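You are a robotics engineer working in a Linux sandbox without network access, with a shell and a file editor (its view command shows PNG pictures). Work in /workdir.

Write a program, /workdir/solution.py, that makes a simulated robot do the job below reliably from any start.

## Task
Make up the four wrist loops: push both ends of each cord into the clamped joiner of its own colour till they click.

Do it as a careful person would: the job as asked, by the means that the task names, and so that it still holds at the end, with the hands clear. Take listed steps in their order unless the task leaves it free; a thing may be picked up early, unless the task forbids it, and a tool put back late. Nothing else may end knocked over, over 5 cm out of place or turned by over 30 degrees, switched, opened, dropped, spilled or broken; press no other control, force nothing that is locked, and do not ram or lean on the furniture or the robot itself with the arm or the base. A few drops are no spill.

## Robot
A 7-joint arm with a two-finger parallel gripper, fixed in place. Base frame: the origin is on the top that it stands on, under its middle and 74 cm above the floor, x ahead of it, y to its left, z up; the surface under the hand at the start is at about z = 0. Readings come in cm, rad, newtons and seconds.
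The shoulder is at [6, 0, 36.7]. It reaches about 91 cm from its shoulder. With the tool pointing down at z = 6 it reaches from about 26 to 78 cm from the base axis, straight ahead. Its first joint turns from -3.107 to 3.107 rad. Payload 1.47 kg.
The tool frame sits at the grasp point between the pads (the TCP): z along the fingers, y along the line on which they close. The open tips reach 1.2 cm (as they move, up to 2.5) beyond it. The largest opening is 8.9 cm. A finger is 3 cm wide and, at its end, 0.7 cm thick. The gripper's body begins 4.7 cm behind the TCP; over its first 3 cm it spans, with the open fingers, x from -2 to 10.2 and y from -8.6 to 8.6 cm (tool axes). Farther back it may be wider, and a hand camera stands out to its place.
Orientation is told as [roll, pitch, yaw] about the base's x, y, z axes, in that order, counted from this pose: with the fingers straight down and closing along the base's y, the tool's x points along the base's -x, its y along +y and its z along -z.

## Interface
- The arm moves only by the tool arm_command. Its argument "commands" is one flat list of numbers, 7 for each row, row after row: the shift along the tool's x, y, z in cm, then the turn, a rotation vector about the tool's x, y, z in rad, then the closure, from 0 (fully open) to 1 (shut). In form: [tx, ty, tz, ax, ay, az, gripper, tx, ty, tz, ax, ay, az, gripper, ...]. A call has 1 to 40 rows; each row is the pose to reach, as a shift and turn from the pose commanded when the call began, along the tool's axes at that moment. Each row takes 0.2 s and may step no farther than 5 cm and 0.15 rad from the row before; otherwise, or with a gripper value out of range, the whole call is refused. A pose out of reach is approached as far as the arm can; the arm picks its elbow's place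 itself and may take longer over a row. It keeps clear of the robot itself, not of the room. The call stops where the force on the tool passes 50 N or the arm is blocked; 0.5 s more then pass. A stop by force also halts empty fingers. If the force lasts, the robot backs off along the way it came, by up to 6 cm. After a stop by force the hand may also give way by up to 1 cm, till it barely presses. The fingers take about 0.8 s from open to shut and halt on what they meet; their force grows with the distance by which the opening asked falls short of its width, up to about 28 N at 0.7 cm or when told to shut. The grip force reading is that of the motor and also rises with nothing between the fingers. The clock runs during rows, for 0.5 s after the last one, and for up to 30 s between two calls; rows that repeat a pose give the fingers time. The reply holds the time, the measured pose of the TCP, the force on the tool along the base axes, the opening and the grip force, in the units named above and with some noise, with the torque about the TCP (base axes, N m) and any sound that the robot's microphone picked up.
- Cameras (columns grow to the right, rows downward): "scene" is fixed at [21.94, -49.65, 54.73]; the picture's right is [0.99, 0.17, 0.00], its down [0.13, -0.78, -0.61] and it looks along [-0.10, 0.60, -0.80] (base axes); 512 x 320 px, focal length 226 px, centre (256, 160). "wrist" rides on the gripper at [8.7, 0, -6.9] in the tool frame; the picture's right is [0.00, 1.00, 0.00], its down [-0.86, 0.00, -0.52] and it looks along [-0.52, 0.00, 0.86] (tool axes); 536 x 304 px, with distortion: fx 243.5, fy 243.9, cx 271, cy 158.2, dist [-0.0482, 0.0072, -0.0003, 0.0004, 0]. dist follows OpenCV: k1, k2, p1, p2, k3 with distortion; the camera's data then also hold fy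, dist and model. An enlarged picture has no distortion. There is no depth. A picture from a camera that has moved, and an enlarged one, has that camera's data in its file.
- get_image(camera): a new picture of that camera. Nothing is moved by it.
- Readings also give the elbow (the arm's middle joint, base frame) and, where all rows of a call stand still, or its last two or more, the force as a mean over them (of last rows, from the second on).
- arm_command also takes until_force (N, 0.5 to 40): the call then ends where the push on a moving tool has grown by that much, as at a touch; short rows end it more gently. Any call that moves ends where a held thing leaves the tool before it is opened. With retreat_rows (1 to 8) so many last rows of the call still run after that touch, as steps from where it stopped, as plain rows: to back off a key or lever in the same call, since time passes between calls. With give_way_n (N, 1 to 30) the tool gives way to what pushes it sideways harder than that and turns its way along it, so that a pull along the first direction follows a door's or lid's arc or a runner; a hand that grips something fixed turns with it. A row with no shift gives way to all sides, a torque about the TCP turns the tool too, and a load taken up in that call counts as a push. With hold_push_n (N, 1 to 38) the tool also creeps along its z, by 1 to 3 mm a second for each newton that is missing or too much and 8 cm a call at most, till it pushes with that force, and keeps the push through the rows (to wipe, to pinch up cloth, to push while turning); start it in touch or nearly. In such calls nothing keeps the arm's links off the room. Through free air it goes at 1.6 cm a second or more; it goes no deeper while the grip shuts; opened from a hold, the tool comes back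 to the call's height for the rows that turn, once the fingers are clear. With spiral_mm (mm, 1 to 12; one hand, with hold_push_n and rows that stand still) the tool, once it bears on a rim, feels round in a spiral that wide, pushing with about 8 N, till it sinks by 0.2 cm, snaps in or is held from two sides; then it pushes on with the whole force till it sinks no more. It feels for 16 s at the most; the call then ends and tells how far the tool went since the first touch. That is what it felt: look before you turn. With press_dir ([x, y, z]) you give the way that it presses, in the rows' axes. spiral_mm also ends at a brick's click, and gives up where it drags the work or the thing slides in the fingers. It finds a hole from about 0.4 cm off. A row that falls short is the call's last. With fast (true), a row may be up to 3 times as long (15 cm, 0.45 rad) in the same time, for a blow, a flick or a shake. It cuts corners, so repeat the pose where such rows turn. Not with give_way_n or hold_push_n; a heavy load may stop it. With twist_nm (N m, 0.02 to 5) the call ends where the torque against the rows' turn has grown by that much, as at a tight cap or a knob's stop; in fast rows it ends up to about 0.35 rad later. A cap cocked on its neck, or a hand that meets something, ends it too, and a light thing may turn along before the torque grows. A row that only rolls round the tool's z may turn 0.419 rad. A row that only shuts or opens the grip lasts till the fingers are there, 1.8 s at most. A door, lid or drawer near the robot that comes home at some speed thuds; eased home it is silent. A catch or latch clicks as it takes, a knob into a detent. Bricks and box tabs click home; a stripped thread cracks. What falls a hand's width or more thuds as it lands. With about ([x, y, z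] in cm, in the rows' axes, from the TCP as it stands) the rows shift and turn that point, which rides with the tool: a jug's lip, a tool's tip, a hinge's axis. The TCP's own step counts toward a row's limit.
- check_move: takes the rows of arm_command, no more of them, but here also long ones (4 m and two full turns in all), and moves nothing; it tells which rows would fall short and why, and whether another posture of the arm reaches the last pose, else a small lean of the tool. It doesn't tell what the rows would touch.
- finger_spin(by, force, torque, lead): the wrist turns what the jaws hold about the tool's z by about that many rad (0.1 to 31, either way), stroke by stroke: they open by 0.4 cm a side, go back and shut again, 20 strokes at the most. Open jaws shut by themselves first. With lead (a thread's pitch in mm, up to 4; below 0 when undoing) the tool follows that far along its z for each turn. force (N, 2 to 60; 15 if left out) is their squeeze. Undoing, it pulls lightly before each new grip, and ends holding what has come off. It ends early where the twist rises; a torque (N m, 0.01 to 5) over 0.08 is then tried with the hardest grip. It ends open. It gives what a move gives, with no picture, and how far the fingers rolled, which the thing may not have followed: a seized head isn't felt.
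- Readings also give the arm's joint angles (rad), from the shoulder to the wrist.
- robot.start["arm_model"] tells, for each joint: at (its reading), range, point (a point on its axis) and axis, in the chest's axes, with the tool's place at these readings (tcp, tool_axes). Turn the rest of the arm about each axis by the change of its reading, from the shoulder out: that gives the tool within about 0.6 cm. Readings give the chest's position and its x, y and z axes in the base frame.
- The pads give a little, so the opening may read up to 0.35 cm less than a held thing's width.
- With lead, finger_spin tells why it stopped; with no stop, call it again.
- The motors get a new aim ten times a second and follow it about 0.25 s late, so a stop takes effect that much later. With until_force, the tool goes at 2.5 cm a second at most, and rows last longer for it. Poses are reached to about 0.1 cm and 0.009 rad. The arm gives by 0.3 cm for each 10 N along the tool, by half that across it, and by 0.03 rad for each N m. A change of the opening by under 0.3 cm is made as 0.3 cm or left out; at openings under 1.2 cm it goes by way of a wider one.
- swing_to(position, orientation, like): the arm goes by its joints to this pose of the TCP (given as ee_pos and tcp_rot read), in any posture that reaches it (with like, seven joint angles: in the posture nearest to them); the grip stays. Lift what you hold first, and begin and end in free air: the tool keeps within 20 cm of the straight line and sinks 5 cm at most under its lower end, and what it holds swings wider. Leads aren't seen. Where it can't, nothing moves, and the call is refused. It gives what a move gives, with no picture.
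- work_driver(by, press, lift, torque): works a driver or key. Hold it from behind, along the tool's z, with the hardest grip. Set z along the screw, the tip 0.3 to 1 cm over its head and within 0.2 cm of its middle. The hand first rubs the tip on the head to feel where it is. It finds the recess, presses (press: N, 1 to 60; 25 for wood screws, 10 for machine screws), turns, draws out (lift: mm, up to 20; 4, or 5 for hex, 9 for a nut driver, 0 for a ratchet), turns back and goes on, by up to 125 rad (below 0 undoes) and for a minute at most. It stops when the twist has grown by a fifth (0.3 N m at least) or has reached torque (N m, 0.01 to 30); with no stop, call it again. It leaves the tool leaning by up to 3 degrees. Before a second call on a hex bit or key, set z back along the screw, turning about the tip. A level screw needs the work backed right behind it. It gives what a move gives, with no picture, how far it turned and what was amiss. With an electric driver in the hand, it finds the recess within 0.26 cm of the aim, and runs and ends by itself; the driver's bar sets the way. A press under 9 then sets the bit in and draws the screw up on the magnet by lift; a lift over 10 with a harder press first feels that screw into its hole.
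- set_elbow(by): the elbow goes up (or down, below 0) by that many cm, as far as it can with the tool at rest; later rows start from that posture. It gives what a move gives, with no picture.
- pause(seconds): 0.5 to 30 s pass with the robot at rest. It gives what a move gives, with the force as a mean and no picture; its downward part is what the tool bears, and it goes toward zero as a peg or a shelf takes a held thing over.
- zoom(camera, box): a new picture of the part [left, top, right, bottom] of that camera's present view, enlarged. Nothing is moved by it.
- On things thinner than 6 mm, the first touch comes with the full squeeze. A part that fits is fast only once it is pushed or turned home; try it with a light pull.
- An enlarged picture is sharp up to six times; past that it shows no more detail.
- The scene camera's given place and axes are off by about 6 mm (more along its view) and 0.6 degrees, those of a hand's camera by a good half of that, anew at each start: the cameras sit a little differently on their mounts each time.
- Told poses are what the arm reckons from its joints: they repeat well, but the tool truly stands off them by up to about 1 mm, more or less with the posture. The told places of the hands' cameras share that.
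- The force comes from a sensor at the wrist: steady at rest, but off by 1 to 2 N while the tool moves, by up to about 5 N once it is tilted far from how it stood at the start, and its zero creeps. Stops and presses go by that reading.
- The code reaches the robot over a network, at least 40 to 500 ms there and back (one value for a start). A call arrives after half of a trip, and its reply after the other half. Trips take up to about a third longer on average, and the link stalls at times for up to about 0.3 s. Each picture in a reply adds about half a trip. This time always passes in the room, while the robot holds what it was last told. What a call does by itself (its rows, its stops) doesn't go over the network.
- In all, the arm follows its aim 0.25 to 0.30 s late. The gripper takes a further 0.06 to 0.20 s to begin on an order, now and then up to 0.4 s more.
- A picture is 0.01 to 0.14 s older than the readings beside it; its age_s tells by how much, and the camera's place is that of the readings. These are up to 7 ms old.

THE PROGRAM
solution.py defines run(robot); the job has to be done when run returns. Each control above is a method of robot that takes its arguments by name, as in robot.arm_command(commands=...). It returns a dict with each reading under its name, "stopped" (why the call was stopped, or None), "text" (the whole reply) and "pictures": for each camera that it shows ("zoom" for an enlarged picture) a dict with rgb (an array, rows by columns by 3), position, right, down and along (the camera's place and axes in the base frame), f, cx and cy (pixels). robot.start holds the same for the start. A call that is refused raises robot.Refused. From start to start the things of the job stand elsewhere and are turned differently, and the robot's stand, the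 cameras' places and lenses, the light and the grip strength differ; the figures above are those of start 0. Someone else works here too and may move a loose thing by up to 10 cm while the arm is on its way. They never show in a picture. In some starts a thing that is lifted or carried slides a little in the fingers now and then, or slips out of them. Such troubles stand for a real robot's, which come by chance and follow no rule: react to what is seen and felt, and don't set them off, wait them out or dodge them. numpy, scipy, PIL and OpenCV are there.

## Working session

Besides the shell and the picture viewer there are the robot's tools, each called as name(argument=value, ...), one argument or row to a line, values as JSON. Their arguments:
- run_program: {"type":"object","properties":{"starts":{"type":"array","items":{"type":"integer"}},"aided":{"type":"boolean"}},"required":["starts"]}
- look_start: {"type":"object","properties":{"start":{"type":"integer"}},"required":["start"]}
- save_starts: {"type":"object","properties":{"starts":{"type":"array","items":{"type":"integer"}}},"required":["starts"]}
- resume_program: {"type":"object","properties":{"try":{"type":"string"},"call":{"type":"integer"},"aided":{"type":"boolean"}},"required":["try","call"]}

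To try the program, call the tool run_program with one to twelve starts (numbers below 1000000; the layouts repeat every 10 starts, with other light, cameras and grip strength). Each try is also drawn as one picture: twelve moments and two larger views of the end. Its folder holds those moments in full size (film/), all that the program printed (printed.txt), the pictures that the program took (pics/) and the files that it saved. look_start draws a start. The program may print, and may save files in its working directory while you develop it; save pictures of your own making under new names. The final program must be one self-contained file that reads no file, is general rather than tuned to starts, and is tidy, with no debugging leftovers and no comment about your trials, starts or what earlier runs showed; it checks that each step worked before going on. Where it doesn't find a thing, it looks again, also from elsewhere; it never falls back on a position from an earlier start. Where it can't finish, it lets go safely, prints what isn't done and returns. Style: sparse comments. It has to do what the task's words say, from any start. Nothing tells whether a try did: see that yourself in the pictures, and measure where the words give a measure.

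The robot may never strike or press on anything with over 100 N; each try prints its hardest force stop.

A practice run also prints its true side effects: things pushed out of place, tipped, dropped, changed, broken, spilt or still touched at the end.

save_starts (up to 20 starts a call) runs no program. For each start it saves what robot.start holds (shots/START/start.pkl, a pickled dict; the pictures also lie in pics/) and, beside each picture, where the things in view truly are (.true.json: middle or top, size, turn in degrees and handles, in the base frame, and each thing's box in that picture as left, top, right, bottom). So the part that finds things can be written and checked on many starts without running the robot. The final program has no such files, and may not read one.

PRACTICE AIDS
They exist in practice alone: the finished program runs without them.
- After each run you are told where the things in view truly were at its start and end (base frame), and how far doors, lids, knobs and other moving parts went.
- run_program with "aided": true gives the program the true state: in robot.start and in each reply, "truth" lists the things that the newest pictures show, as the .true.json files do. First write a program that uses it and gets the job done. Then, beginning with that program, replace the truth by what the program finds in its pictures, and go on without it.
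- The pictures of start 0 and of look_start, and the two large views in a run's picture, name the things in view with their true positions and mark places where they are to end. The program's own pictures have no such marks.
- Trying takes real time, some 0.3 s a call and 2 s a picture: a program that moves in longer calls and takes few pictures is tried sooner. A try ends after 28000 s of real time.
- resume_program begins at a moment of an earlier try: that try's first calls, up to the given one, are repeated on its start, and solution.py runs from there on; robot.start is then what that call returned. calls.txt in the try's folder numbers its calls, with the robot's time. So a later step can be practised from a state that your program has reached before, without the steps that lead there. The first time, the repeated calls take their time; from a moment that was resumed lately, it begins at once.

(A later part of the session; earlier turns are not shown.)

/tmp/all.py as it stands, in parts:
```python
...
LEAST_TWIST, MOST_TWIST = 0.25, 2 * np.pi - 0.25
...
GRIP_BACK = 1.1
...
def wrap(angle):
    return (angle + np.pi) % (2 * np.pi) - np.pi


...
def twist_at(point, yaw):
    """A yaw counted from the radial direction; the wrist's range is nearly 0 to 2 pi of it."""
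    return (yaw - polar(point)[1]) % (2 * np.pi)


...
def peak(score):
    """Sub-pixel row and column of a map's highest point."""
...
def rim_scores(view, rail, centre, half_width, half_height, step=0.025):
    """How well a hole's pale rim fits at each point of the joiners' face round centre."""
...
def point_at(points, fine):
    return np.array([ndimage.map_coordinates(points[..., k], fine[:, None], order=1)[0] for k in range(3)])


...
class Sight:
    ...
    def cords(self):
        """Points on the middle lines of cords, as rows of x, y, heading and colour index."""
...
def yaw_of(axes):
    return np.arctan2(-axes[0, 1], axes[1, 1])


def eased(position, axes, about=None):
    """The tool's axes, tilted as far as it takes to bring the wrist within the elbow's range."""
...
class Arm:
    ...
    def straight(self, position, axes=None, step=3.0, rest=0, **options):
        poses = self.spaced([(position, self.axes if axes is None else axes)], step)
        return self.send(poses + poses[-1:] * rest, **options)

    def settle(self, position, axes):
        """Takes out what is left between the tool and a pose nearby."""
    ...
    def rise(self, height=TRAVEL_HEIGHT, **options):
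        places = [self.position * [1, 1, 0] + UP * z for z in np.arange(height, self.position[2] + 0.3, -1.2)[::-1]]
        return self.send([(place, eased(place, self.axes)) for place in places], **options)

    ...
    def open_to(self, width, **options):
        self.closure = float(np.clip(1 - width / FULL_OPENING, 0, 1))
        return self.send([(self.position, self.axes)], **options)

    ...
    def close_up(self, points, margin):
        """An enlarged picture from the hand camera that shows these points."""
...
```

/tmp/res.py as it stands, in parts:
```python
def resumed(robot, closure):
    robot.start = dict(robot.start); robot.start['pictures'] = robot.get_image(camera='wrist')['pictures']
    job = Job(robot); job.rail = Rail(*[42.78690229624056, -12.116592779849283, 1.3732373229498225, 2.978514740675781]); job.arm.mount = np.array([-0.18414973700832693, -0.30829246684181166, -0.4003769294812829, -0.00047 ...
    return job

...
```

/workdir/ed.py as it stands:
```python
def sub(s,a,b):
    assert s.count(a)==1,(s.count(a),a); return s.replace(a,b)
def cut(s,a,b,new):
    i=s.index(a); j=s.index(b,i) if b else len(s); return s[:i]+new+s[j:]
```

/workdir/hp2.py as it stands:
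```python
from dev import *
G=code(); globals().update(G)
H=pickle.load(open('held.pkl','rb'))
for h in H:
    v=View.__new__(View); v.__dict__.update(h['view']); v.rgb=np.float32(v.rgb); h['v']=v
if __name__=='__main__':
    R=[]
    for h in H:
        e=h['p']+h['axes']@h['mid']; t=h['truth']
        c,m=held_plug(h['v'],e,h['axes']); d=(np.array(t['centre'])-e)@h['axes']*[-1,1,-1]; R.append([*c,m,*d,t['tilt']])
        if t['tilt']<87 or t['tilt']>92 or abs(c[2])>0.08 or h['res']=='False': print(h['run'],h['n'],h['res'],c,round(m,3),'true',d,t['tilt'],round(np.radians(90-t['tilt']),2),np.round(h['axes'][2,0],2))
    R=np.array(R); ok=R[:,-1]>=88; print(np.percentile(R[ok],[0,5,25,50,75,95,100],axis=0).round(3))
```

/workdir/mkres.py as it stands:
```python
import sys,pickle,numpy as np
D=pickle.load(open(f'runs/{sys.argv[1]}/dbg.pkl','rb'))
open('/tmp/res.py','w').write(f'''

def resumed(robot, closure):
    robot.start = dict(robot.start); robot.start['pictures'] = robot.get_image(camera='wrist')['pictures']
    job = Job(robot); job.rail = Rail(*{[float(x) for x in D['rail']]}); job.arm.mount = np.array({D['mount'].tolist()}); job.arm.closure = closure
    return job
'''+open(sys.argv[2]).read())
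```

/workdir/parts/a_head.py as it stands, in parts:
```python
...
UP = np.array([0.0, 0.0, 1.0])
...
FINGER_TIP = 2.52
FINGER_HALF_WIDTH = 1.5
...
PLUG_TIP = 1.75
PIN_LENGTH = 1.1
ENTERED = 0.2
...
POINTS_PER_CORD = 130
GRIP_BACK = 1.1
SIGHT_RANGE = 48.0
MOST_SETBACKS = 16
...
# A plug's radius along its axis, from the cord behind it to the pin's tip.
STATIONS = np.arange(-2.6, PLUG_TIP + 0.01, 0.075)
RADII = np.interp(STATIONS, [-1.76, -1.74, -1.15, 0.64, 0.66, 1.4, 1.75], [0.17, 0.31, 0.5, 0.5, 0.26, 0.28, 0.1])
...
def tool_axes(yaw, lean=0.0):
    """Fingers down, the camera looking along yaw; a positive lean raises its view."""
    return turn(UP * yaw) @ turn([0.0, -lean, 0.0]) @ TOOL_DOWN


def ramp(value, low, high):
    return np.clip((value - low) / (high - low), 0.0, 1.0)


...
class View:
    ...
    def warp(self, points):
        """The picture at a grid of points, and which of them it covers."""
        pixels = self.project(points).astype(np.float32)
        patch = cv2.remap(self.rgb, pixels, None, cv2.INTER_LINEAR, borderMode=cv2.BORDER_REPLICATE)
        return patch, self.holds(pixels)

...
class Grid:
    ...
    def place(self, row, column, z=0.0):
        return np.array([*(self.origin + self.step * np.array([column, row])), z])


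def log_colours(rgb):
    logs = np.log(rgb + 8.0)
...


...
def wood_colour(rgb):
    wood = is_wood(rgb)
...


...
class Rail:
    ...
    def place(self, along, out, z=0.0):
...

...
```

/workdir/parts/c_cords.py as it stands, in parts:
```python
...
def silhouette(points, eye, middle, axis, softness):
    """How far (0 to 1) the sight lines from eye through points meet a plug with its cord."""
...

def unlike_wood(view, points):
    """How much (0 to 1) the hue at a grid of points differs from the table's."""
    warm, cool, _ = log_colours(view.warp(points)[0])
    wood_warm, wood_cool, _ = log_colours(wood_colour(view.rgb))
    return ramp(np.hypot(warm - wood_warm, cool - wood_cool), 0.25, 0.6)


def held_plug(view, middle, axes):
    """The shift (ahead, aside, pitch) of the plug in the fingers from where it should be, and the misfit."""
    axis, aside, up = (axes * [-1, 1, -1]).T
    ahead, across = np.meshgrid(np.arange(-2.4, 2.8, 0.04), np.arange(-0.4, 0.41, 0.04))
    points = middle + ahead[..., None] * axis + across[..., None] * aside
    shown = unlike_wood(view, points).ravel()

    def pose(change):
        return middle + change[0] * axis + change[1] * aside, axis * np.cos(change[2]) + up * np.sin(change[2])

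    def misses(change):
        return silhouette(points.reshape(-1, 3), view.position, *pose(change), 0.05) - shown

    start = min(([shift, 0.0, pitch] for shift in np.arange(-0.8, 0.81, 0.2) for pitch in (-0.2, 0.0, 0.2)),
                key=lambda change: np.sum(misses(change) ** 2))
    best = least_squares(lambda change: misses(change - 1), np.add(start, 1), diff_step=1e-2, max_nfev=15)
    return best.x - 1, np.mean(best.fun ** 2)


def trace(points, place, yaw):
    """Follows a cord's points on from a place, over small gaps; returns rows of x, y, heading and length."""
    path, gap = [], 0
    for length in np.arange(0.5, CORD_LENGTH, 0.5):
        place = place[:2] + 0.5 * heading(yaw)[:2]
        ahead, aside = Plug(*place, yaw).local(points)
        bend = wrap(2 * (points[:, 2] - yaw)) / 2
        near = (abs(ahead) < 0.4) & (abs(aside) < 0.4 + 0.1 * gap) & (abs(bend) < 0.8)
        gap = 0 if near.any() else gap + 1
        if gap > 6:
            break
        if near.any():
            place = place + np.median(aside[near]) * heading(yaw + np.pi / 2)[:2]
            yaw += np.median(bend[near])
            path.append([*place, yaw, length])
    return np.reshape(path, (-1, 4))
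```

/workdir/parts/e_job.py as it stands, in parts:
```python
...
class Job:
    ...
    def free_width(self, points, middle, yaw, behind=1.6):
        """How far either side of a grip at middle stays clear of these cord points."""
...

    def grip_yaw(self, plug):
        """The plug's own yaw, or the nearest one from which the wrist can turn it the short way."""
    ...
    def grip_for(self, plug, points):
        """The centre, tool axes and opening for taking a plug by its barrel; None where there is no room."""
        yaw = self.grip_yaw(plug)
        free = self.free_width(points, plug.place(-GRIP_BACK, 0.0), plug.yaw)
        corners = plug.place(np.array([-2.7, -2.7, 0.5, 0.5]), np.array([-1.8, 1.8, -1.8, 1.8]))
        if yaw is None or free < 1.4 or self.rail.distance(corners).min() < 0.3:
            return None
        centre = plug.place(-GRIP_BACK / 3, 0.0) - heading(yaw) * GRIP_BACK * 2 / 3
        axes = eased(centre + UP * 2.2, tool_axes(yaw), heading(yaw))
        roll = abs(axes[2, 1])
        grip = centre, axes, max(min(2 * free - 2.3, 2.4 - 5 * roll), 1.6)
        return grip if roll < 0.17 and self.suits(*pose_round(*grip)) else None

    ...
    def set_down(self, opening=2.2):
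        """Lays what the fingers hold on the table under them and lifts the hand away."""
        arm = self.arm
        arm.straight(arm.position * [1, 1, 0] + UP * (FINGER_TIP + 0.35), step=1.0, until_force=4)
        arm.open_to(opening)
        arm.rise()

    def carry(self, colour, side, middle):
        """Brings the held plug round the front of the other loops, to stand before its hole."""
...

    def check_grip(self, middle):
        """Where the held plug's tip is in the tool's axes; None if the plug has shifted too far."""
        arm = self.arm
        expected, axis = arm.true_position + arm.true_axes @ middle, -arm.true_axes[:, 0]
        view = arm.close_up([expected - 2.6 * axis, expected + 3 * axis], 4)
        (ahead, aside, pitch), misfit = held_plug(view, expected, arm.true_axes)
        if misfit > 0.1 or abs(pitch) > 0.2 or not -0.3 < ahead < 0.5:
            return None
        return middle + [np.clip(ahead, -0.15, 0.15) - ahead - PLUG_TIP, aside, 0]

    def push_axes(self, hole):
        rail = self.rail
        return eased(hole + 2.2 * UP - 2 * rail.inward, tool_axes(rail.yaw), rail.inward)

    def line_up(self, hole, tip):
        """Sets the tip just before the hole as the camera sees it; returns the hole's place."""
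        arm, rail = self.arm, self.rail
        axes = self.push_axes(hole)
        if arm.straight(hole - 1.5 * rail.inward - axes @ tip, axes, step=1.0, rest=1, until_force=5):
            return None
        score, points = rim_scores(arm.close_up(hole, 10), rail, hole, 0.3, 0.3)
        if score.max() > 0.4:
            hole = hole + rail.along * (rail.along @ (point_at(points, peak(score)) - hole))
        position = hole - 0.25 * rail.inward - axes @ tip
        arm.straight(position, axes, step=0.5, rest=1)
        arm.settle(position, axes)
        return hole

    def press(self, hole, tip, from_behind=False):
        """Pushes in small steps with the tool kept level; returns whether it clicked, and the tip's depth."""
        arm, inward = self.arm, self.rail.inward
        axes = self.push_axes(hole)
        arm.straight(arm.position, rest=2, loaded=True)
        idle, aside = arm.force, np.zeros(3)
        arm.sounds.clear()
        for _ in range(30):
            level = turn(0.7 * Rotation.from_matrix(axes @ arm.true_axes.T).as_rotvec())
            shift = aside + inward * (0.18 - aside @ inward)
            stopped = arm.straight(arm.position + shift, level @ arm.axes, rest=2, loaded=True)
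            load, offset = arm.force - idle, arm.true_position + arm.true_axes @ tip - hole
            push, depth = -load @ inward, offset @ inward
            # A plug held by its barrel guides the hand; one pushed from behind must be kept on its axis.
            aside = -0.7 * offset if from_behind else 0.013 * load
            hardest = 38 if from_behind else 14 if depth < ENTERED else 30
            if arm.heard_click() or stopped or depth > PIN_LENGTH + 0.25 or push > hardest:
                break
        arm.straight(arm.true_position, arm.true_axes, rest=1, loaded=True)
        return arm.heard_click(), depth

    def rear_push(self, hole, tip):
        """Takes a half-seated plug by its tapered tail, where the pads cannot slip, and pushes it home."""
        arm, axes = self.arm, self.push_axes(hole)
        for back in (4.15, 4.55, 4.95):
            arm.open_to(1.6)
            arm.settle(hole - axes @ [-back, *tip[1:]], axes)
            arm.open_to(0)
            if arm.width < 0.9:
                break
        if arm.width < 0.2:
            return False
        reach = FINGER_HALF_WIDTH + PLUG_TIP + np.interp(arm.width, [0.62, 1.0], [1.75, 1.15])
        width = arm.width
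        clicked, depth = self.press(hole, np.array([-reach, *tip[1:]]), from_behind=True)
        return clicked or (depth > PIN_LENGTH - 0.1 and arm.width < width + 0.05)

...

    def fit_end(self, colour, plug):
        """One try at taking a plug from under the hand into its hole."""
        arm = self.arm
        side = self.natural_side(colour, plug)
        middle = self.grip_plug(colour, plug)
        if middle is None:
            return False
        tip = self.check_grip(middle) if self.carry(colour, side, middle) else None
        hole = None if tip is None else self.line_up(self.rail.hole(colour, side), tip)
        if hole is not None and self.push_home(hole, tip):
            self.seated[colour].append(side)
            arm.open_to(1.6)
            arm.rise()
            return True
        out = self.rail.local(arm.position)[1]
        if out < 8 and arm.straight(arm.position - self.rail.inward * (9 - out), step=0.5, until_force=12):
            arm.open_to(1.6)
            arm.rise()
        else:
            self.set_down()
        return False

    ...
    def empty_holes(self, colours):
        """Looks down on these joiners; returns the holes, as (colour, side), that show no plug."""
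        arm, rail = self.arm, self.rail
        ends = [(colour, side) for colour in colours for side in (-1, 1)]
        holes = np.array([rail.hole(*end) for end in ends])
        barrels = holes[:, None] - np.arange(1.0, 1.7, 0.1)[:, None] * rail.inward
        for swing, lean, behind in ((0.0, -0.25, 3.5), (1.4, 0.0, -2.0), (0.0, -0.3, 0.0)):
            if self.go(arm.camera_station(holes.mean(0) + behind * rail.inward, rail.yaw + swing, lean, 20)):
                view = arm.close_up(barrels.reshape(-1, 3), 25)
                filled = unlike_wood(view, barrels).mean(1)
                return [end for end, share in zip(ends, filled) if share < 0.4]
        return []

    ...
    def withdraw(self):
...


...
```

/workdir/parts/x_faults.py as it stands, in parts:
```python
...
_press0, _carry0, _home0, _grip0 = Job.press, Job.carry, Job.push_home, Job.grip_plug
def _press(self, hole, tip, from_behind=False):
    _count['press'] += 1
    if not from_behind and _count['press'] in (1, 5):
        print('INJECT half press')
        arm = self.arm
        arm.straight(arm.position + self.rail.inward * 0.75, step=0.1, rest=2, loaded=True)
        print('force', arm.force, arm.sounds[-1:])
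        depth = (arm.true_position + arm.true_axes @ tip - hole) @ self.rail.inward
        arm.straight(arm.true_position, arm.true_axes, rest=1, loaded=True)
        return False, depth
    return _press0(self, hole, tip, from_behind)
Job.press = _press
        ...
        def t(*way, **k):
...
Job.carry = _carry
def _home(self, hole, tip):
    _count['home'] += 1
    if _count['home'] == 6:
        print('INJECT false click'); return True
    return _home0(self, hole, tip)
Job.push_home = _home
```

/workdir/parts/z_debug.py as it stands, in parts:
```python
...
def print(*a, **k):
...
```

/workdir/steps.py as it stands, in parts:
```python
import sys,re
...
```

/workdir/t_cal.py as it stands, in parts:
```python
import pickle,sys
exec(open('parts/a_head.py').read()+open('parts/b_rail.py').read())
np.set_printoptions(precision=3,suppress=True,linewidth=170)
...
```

```bash
cd /workdir && cp -r parts parts_023 && python3 - <<'EOF'
from ed import *
s=open('parts/a_head.py').read()
s=sub(s,"STATIONS = np.arange(-2.6, PLUG_TIP + 0.01, 0.075)","STATIONS = np.arange(-3.8, PLUG_TIP + 0.01, 0.075)")
open('parts/a_head.py','w').write(s)
s=open('parts/c_cords.py').read()
s=cut(s,"def unlike_wood(","def trace(",'''def unlike_wood(view, points):
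    """How far the hue at a grid of points is from the table's, and how much darker they are."""
    warm, cool, light = log_colours(view.warp(points)[0])
    wood_warm, wood_cool, wood_light = log_colours(wood_colour(view.rgb))
    return np.hypot(warm - wood_warm, cool - wood_cool), wood_light - light


def tip_rise(pitch):
    """How much higher the tip is when a plug lies on the table with this pitch."""
    return np.interp(pitch, [-0.35, 0.0, 0.3], [-0.4, 0.0, 0.87])


def held_plug(view, middle, axes):
    """The shift (ahead, aside, pitch) of the plug in the fingers from where it should be, and the misfit."""
    axis, aside, up = (axes * [-1, 1, -1]).T
    ahead, across = np.meshgrid(np.arange(-2.2, 2.6, 0.04), np.arange(-0.4, 0.41, 0.04))
    points = middle + ahead[..., None] * axis + across[..., None] * aside
    hue, darkness = unlike_wood(view, points)
    shown = np.maximum(ramp(hue, 0.2, 0.45), ramp(darkness, 0.8, 1.2)).ravel()

    def misses(change):
        tip = middle + (PLUG_TIP + change[0]) * axis + change[1] * aside + tip_rise(change[2]) * up
        pointing = axis * np.cos(change[2]) + up * np.sin(change[2])
        surplus = silhouette(points.reshape(-1, 3), view.position, tip - PLUG_TIP * pointing, pointing, 0.05) - shown
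        # Other cords may show beyond the plug.
        return np.maximum(surplus, 0.75 * surplus)

    start = min(itertools.product(np.arange(-0.8, 0.81, 0.2), [0.0], (-0.35, -0.15, 0.0, 0.15)),
                key=lambda change: np.sum(misses(change) ** 2))
    best = least_squares(lambda change: misses(change - 1), np.add(start, 1), diff_step=1e-2, max_nfev=15)
    return best.x - 1, np.mean(best.fun ** 2)


''')
open('parts/c_cords.py','w').write(s)
s=open('parts/e_job.py').read()
s=sub(s,"filled = unlike_wood(view, barrels).mean(1)","filled = ramp(unlike_wood(view, barrels)[0], 0.25, 0.6).mean(1)")
s=cut(s,"    def check_grip(","    def press(",'''    def check_grip(self, middle):
        """The held plug's tip in the tool's axes, and the lean that levels it; None if it has shifted too far."""
        arm = self.arm
        expected, axis = arm.true_position + arm.true_axes @ middle, -arm.true_axes[:, 0]
        view = arm.close_up([expected - 2.6 * axis, expected + 3 * axis], 4)
        (ahead, aside, pitch), misfit = held_plug(view, expected, arm.true_axes)
        if misfit > 0.06 or not -0.45 < pitch < 0.2 or not -0.4 < ahead < 0.5:
            return None
        lean = -pitch if pitch < -0.05 else 0.0
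        return middle + [np.clip(ahead, -0.15, 0.15) - ahead - PLUG_TIP, aside, -tip_rise(-lean)], lean

    def push_axes(self, hole, lean):
        rail = self.rail
        return eased(hole + 2.2 * UP - 2 * rail.inward, tool_axes(rail.yaw, lean), rail.inward)

    def line_up(self, hole, tip, axes):
        """Sets the tip just before the hole as the camera sees it; returns the hole's place."""
        arm, rail = self.arm, self.rail
        if arm.straight(hole - 1.8 * rail.inward - axes @ tip, axes, step=1.0, rest=1, until_force=5):
            return None
        score, points = rim_scores(arm.close_up(hole, 10), rail, hole, 0.3, 0.3)
        if score.max() > 0.4:
            hole = hole + rail.along * (rail.along @ (point_at(points, peak(score)) - hole))
        position = hole - 0.25 * rail.inward - axes @ tip
        arm.straight(position, axes, step=0.5, rest=1)
        arm.settle(position, axes)
        return hole

''')
s=sub(s,'''    def press(self, hole, tip, from_behind=False):
        """Pushes in small steps with the tool kept level; returns whether it clicked, and the tip's depth."""
        arm, inward = self.arm, self.rail.inward
        axes = self.push_axes(hole)
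''','''    def press(self, hole, tip, axes, from_behind=False):
        """Pushes in small steps with the tool kept to its axes; returns whether it clicked, and the tip's depth."""
        arm, inward = self.arm, self.rail.inward
''')
s=cut(s,"    def rear_push(","    def fit_end(",'''    def rear_push(self, hole, aside):
        """Takes a half-seated plug by its tapered tail, where the pads cannot slip, and pushes it home."""
        arm, axes = self.arm, self.push_axes(hole, 0.0)
        for back in (4.15, 4.55, 4.95):
            arm.open_to(1.6)
            arm.settle(hole - axes @ [-back, aside, GRIP_DEPTH], axes)
            arm.open_to(0)
            if arm.width < 0.9:
                break
        if arm.width < 0.45:
            return False
        reach = FINGER_HALF_WIDTH + PLUG_TIP + np.interp(arm.width, [0.62, 1.0], [1.75, 1.15])
        width = arm.width
        clicked, depth = self.press(hole, np.array([-reach, aside, GRIP_DEPTH]), axes, from_behind=True)
        return clicked or (depth > PIN_LENGTH - 0.1 and arm.width < width + 0.05)

    def push_home(self, hole, tip, lean):
        axes = self.push_axes(hole, lean)
        hole = self.line_up(hole, tip, axes)
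        if hole is None:
            return False
        clicked, depth = self.press(hole, tip, axes)
        return clicked or (depth > ENTERED and self.arm.width > 0.85 and self.rear_push(hole, tip[1]))

''')
s=sub(s,'''        tip = self.check_grip(middle) if self.carry(colour, side, middle) else None
        hole = None if tip is None else self.line_up(self.rail.hole(colour, side), tip)
        if hole is not None and self.push_home(hole, tip):
''','''        hold = self.carry(colour, side, middle) and self.check_grip(middle)
        if hold and self.push_home(self.rail.hole(colour, side), *hold):
''')
s=sub(s,'''        arm.straight(arm.position * [1, 1, 0] + UP * (FINGER_TIP + 0.35), step=1.0, until_force=4)
''','''        low = arm.position * [1, 1, 0] + UP * (FINGER_TIP + 0.35)
        arm.straight(low, eased(low, tool_axes(yaw_of(arm.axes))), step=1.0, until_force=4)
''')
s=sub(s,"eased(hole + 2.2 * UP - 2 * rail.inward","eased(hole + GRIP_DEPTH * UP - 2 * rail.inward")
s=sub(s,"eased(centre + UP * 2.2,","eased(centre + UP * GRIP_DEPTH,")
open('parts/e_job.py','w').write(s)
s=open('parts/a_head.py').read()
s=sub(s,"GRIP_BACK = 1.1\n","GRIP_BACK, GRIP_DEPTH = 1.1, 2.2\n")
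open('parts/a_head.py','w').write(s)
s=open('parts/x_faults.py').read()
s=s.replace("def _press(self, hole, tip, from_behind=False)","def _press(self, hole, tip, axes, from_behind=False)").replace("_press0(self, hole, tip, from_behind)","_press0(self, hole, tip, axes, from_behind)").replace("def _home(self, hole, tip):","def _home(self, hole, tip, lean):").replace("print('INJECT false click'); return True","print('INJECT false click'); self.line_up(hole, tip, self.push_axes(hole, lean)); return True").replace("_home0(self, hole, tip)","_home0(self, hole, tip, lean)")
open('parts/x_faults.py','w').write(s)
EOF
cat > hp5.py <<'EOF'
from hp2 import *
import multiprocessing as mp
def one(i):
    h=H[i]; e=h['p']+h['axes']@h['mid']; t=h['truth']; S=np.array([-1,1,-1])
    c,m=held_plug(h['v'],e,h['axes']); p=np.radians(t['tilt']-90)
    tip=(np.array(t['centre'])-e)@h['axes']*S+1.75*np.array([np.cos(p),0,np.sin(p)])
    lean=-c[2] if c[2]<-0.05 else 0
    return [*c,m,p,*(np.array([1.75+c[0]-np.clip(c[0],-.15,.15),c[1],tip_rise(-lean)])-tip)]
with mp.Pool() as P: R=np.array(P.map(one,range(len(H))))
err=R[:,2]-R[:,4]; print('err',np.percentile(err,[0,2,10,50,90,98,100]).round(3),'misfit',np.percentile(R[:,3],[50,90,99,100]).round(3), 'tip',np.percentile(R[:,5:],[0,2,50,98,100],axis=0).T.round(2).tolist())
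for h,r,e in zip(H,R,err):
    if abs(e)>0.07 or r[2]<-0.05 or abs(r[0])>0.25: print('  ',h['run'],h['n'],h['res'],r.round(2),r[3].round(3))
EOF
python3 hp5.py; grep -n "rear_push" runs/023*/log.txt | cut -c1-140 | head -40
```

```text
err [-0.06 -0.02 -0.    0.02  0.04  0.07  0.13] misfit [0.01 0.02 0.03 0.07] tip [[-0.22, -0.15, 0.01, 0.16, 0.22], [-0.13, -0.12, 0.04, 0.16, 0.18], [-0.28, -0.14, -0.02, 0.08, 0.1]]
   021_start48 110 - [-0.08  0.01  0.08  0.02  0.    0.   -0.03  0.02] 0.023
   022_start43 712 True [-0.32  0.03  0.13  0.01  0.   -0.15  0.05 -0.03] 0.013
   022_start44 208 True [ 0.07  0.04 -0.09  0.01 -0.12 -0.07  0.1  -0.  ] 0.007
   023_start40 637 False [-0.18 -0.03 -0.17  0.01 -0.17  0.22 -0.01 -0.02] 0.006
   023_start40 701 False [ 0.    0.   -0.16  0.01 -0.17  0.04 -0.01 -0.03] 0.005
   023_start41 387 inj [-0.1   0.06 -0.06  0.02  0.   -0.08 -0.04  0.04] 0.021
   023_start42 535 False [-0.08  0.06 -0.31  0.01 -0.31  0.2   0.08 -0.05] 0.01
   023_start42 625 False [ 0.03  0.08 -0.3   0.01 -0.3   0.11  0.17 -0.07] 0.014
   023_start42 721 - [ 0.95  0.05 -0.18  0.07 -0.3   0.15  0.08  0.03] 0.067
   023_start42 857 False [ 0.06  0.1  -0.22  0.02 -0.23  0.01  0.17 -0.08] 0.022
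   023_start44 529 True [-0.26  0.08  0.09  0.03  0.   -0.22  0.07 -0.02] 0.029
   023_start47 215 False [ 0.01  0.04 -0.23  0.01 -0.24  0.11  0.11  0.  ] 0.007
   023_start47 570 True [ 0.08  0.06 -0.07  0.01 -0.09  0.06  0.09  0.03] 0.008
   023_start47 612 - [-0.39  0.03  0.17  0.02  0.05 -0.15  0.04 -0.17] 0.023
   023_start47 833 False [ 0.05  0.06 -0.08  0.01 -0.1   0.09  0.07 -0.06] 0.007
   023_start47 896 False [ 0.11  0.04 -0.14  0.01 -0.16  0.1   0.05 -0.01] 0.006
   023_start49 658 True [ 0.11  0.03 -0.12  0.01 -0.14  0.03 -0.06  0.08] 0.007
runs/023_start40/log.txt:11:[72-89] rear_push ([29.9  -3.02  2.98] [-2.82  0.    2.21]) -> True 
runs/023_start40/log.txt:46:[262-267] rear_push ([52.69 -2.03  2.98] [-2.81 -0.01  2.23]) -> False 
runs/023_start40/log.txt:112:[660-678] rear_push ([40.09 -2.58  2.98] [-2.84 -0.02  2.24]) -> False 
runs/023_start40/log.txt:121:[724-743] rear_push ([40.08 -2.58  2.98] [-2.83  0.    2.22]) -> False 
runs/023_start41/log.txt:11:[77-87] rear_push ([27.71 -7.23  2.92] [-2.9  -0.02  2.21]) -> True 
runs/023_start41/log.txt:50:[295-317] rear_push ([50.36 -9.7   2.92] [-2.83 -0.01  2.22]) -> True 
runs/023_start42/log.txt:11:[77-100] rear_push ([56.32 -1.64  2.96] [-2.88  0.1   2.19]) -> True 
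runs/023_start42/log.txt:48:[270-290] rear_push ([33.57 -3.11  2.96] [-2.93  0.11  2.21]) -> True 
runs/023_start42/log.txt:95:[557-561] rear_push ([48.73 -2.13  2.96] [-2.89  0.06  2.18]) -> False 
runs/023_start42/log.txt:109:[650-655] rear_push ([48.75 -2.13  2.96] [-2.87  0.07  2.22]) -> False 
runs/023_start42/log.txt:167:[883-906] rear_push ([48.73 -2.13  2.96] [-2.82  0.1   2.18]) -> False 
runs/023_start43/log.txt:11:[81-99] rear_push ([30.31 -9.53  2.94] [-2.87  0.08  2.19]) -> True 
runs/023_start43/log.txt:46:[262-280] rear_push ([ 52.66 -13.99   2.94] [-2.85  0.05  2.16]) -> True 
runs/023_start44/log.txt:10:[70-75] rear_push ([  7.56 -26.04   2.96] [-2.85  0.06  2.21]) -> False 
runs/023_start44/log.txt:78:[458-474] rear_push ([  7.78 -31.04   2.96] [-2.83  0.04  2.18]) -> True 
runs/023_start45/log.txt:11:[70-94] rear_push ([55.28 -6.32  2.93] [-2.88 -0.03  2.2 ]) -> True 
runs/023_start45/log.txt:46:[257-278] rear_push ([37.47 -5.9   2.93] [-2.92 -0.    2.22]) -> True 
runs/023_start46/log.txt:11:[77-98] rear_push ([49.15  2.7   2.95] [-2.8  -0.03  2.23]) -> True 
runs/023_start46/log.txt:48:[288-305] rear_push ([26.64 -0.76  2.95] [-2.9  -0.02  2.23]) -> True 
runs/023_start47/log.txt:10:[67-72] rear_push ([30.08 -2.82  2.97] [-2.88  0.05  2.22]) -> False 
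runs/023_start47/log.txt:36:[235-249] rear_push ([30.09 -2.82  2.97] [-2.87  0.03  2.15]) -> False 
runs/023_start47/log.txt:63:[357-377] rear_push ([55.45 -1.38  2.97] [-2.81  0.03  2.2 ]) -> True 
runs/023_start47/log.txt:151:[855-871] rear_push ([30.06 -2.83  2.97] [-2.84  0.06  2.2 ]) -> False 
runs/023_start47/log.txt:160:[914-930] rear_push ([30.08 -2.83  2.97] [-2.84  0.04  2.16]) -> False 
runs/023_start48/log.txt:11:[81-101] rear_push ([28.66 -0.77  2.97] [-2.93  0.04  2.19]) -> True 
runs/023_start48/log.txt:47:[266-289] rear_push ([48.89 -0.25  2.97] [-2.85  0.05  2.21]) -> True 
runs/023_start49/log.txt:10:[77-87] rear_push ([31.28  2.61  3.06] [-2.94 -0.02  2.2 ]) -> False 
runs/023_start49/log.txt:58:[333-356] rear_push ([53.46  7.82  3.06] [-2.8  0.   2.2]) -> True 
```

```bash
cd /workdir && sed -i 's/if arm.width < 0.45:/if arm.width < 0.2:/' parts/e_job.py && python3 steps.py 023_start44:blue && grep -n "^moves\|^== blue" runs/023_start44/log.txt | tail -22 | cut -c1-150; cat plan.py
```

```text
--- 023_start44:blue
blue [] ((10.84 -59.96 216) (8.06 -56.58 215)) pts 189 *half press press[68-70]=(False 0.330) rear_push[70-75]=False
blue [] () pts 128 mv84 pinch[97-107]=True @94
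blue [] () pts 107 mv98 pinch[286-296]=True @280
blue [] () pts 114 mv66 pinch[325-335]=True @318
blue [] ((16.81 -36.71 198) (15.95 -41.85 210)) pts 149 grip_plug[554-556]=None
blue [] ((16.07 -41.78 210) (16.96 -36.71 197)) pts 118 grip_plug[562-564]=None
blue [] ((16.19 -41.72 210) (17.07 -36.68 197)) pts 123 mv38 pinch[571-581]=True @567
blue [] ((25.88 -30.61 251) (25.69 -26.90 243)) pts 149 mv26 pinch[596-605]=True @589
blue [] ((29.40 -25.20 257) (26.64 -20.16 235)) pts 144 click
blue [1] ((27.84 -34.70 311)) pts 149 mv5 pinch[670-680]=True @666
blue [1] ((29.06 -31.22 317)) pts 167 mv30 pinch[701-711]=True @697
blue [1] ((33.31 -20.09 357)) pts 147 mv20 pinch[725-735]=True @721
blue [1] ((32.32 -26.64 337)) pts 153 mv18 pinch[752-762]=True @747
blue [1] ((29.12 -32.64 316)) pts 79 mv10 pinch[777-787]=True @773
blue [1] ((28.98 -27.65 316)) pts 147 mv7 pinch[811-821]=True @806
blue [1] ((27.34 -33.83 312)) pts 103 mv9 pinch[838-839]=False @830
blue [1] ((27.23 -33.72 300)) pts 141
92:== blue seated [] plugs (Plug(16.81 -36.71 198) Plug(15.95 -41.85 210)) pts 149 t 839.6
95:== blue seated [] plugs (Plug(16.07 -41.78 210) Plug(16.96 -36.71 197)) pts 118 t 848.2
98:== blue seated [] plugs (Plug(16.19 -41.72 210) Plug(17.07 -36.68 197)) pts 123 t 857.1
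99:moves 38 (([ 27.96 -31.72   0.  ] 10.169 [ 29.96 -15.72   0.  ] 0.600))
103:== blue seated [] plugs (Plug(25.88 -30.61 251) Plug(25.69 -26.90 243)) pts 149 t 894.0
104:moves 26 (([ 30.81 -20.29   0.  ] 7.356 [ 32.81 -14.29   0.  ] 0.300))
108:== blue seated [] plugs (Plug(29.40 -25.20 257) Plug(26.64 -20.16 235)) pts 144 t 938.5
115:== blue seated [1] plugs (Plug(27.84 -34.70 311)) pts 149 t 1007.4
116:moves 5 (([ 20.99 -26.61   0.  ] 8.509 [ 22.99 -18.61   0.  ] -0.000))
120:== blue seated [1] plugs (Plug(29.06 -31.22 317)) pts 167 t 1054.2
121:moves 30 (([ 22.93 -25.34   0.  ] 8.750 [ 22.93 -15.34   0.  ] -0.000))
125:== blue seated [1] plugs (Plug(33.31 -20.09 357)) pts 147 t 1093.9
126:moves 20 (([ 27.83 -19.63   0.  ] 9.284 [ 25.83 -19.63   0.  ] -1.500))
130:== blue seated [1] plugs (Plug(32.32 -26.64 337)) pts 153 t 1133.4
131:moves 18 (([ 28.19 -24.84   0.  ] 8.977 [ 28.19 -28.84   0.  ] -0.900))
136:== blue seated [1] plugs (Plug(29.12 -32.64 316)) pts 79 t 1171.8
137:moves 10 (([ 22.35 -25.99   0.  ] 8.679 [ 24.35 -15.99   0.  ] -0.600))
141:== blue seated [1] plugs (Plug(28.98 -27.65 316)) pts 147 t 1221.8
142:moves 7 (([ 25.82 -24.46   0.  ] 8.592 [ 27.82 -30.46   0.  ] -0.600))
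147:== blue seated [1] plugs (Plug(27.34 -33.83 312)) pts 103 t 1258.3
148:moves 9 (([ 20.04 -26.28   0.  ] 11.797 [ 20.04 -26.28   0.  ] 0.900))
152:== blue seated [1] plugs (Plug(27.23 -33.72 300)) pts 141 t 1282.7
# plan.py COLS run[:n] ...   draws state (from STATES if there, else the first survey) and planned actions
from dev import *
import re
G=code(); globals().update(G)
class R: start=pickle.load(open('shots/0/start.pkl','rb'))
def picture(job,title,colours=COLOURS,plan=True,sc=6):
    rail=job.rail; im=np.full((50*sc,100*sc,3),255,np.uint8); P=lambda p:tuple(int(x) for x in (np.array(rail.local(p))+[50,13])*sc)
    cv2.fillPoly(im,[np.int32([P(np.array([x,y])) for x,y in ((-13.5,-13),(14,-13),(14,21),(-13.5,21))])],(190,190,190))
    cv2.rectangle(im,P(rail.place(-17.5,-6)),P(rail.place(17.5,.5)),(190,210,230),-1); cv2.line(im,(0,43*sc),(100*sc,43*sc),(150,150,150))
    for r in (18.6,71): cv2.circle(im,P(SHOULDER),int(r*sc),(0,200,255),1)
    for p in job.points: cv2.circle(im,P(p),1,BGR[int(p[3])],-1)
    for k,c in enumerate(COLOURS):
        for s in (-1,1): cv2.circle(im,P(rail.hole(c,s)),4,BGR[k],-1 if s in job.seated[c] else 1)
        ok=[job.grip_for(p,job.points) is not None for p in job.plugs[c]]
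        for p,o in zip(job.plugs[c],ok):
            cv2.arrowedLine(im,P(p.place(-1.75,0.)),P(p.place(1.75,0.)),BGR[k],2,tipLength=.3)
            if o: cv2.circle(im,P(p.middle),12,(0,180,255),1)
        if plan and c in colours and not any(ok) and len(job.seated[c])<2:
            t=time.time(); M=job.moves(c); print(title,c,len(M),'%.1fs'%(time.time()-t),M[:1])
            for spot,yaw,goal,spin in M[:1]:
                cv2.arrowedLine(im,P(spot),P(goal),(255,0,255),1)
                own=job.cord(c); own=own[apart(own,spot)<12]
                cv2.line(im,P(goal-6*heading(yaw+spin)),P(goal+6*heading(yaw+spin)),(255,150,255),1); cv2.circle(im,P(goal-6*heading(yaw+spin)),3,(255,0,255),1)
    cv2.putText(im,title,(5,15),0,.5,(0,0,0),1); return im
def state(D,st):
    job=Job(R); job.rail=D['rail']; n,c,job.points,pl,job.seated,job.setbacks=st
    job.plugs={k:[Plug(*p) for p in v] for k,v in pl.items()}; job.eye=D['views'][max(m for m,v in D['views'].items() if m<=n and v.who[1]=='look_at')].position; return job
if __name__=='__main__':
  ims=[]
  for a in sys.argv[2:]:
    run=a.split(':')[0]; D=load(run,G)
    if 'states' in D:
        for st in D['states']:
            if ':' in a and not int(a.split(':')[1])<=st[0]<=int(a.split(':')[-1]): continue
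            ims.append(picture(state(D,st),f'{run[-2:]}:{st[0]} {st[1]}',[st[1]]))
        continue
    job=Job(R); job.rail=D['rail']
    upto=int(re.search(r'\[\d+-(\d+)\] survey',open(f'runs/{run}/printed.txt').read())[1])
    for n,a,*_ in D['sights']:
        v=D['views'][n]
        if n<=upto and v.who[1]=='look_at': job.remember(Sight(v,job.rail,*a))
    ims.append(picture(job,run+' '+' '.join(sorted(COLOURS,key=job.crowding))))
  c=int(sys.argv[1]); mont(ims,'pics/m.png',c,1800//c)
```

```bash
cd /workdir && grep -n "arm.width < 0" parts/e_job.py && python3 plan.py 3 023_start44:560:900 | cut -c1-160
```

```text
312:            if arm.width < 0.9:
314:        if arm.width < 0.2:
437:        if axes is None or arm.shut_round(spot, axes, 1.8, gap=0.0) is None or not 0.2 < arm.width < 0.8:
44:589 blue blue 26 0.2s [(array([ 31.24, -19.39,   0.  ]), np.float64(10.594365513316834), array([ 33.24, -23.39,   0.  ]), np.float64(0.2999999999999985))]
44:666 blue blue 5 0.0s [(array([ 20.99, -26.61,   0.  ]), np.float64(8.508984271680013), array([ 22.99, -18.61,   0.  ]), np.float64(-1.3322676295501878e-15))]
44:697 blue blue 31 0.2s [(array([ 25.77, -28.15,   0.  ]), np.float64(8.671894017850057), array([ 25.77, -20.15,   0.  ]), np.float64(-0.30000000000000115))]
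44:721 blue blue 20 0.2s [(array([ 28.82, -19.77,   0.  ]), np.float64(9.31752592722048), array([ 24.82, -21.77,   0.  ]), np.float64(-0.9000000000000008))]
44:747 blue blue 18 0.1s [(array([ 28.19, -24.84,   0.  ]), np.float64(8.977039639149801), array([ 28.19, -28.84,   0.  ]), np.float64(-0.9000000000000008))]
44:773 blue blue 18 0.1s [(array([ 22.35, -25.99,   0.  ]), np.float64(8.679044787083761), array([ 22.35, -15.99,   0.  ]), np.float64(-0.30000000000000115))]
44:806 blue blue 7 0.1s [(array([ 25.82, -24.46,   0.  ]), np.float64(8.592121426259176), array([ 25.82, -16.46,   0.  ]), np.float64(-1.3322676295501878e-15))]
44:830 blue blue 9 0.1s [(array([ 20.04, -26.28,   0.  ]), np.float64(8.65586501756777), array([ 24.04, -20.28,   0.  ]), np.float64(-1.3322676295501878e-15))]
```

View /workdir/pics/m.png

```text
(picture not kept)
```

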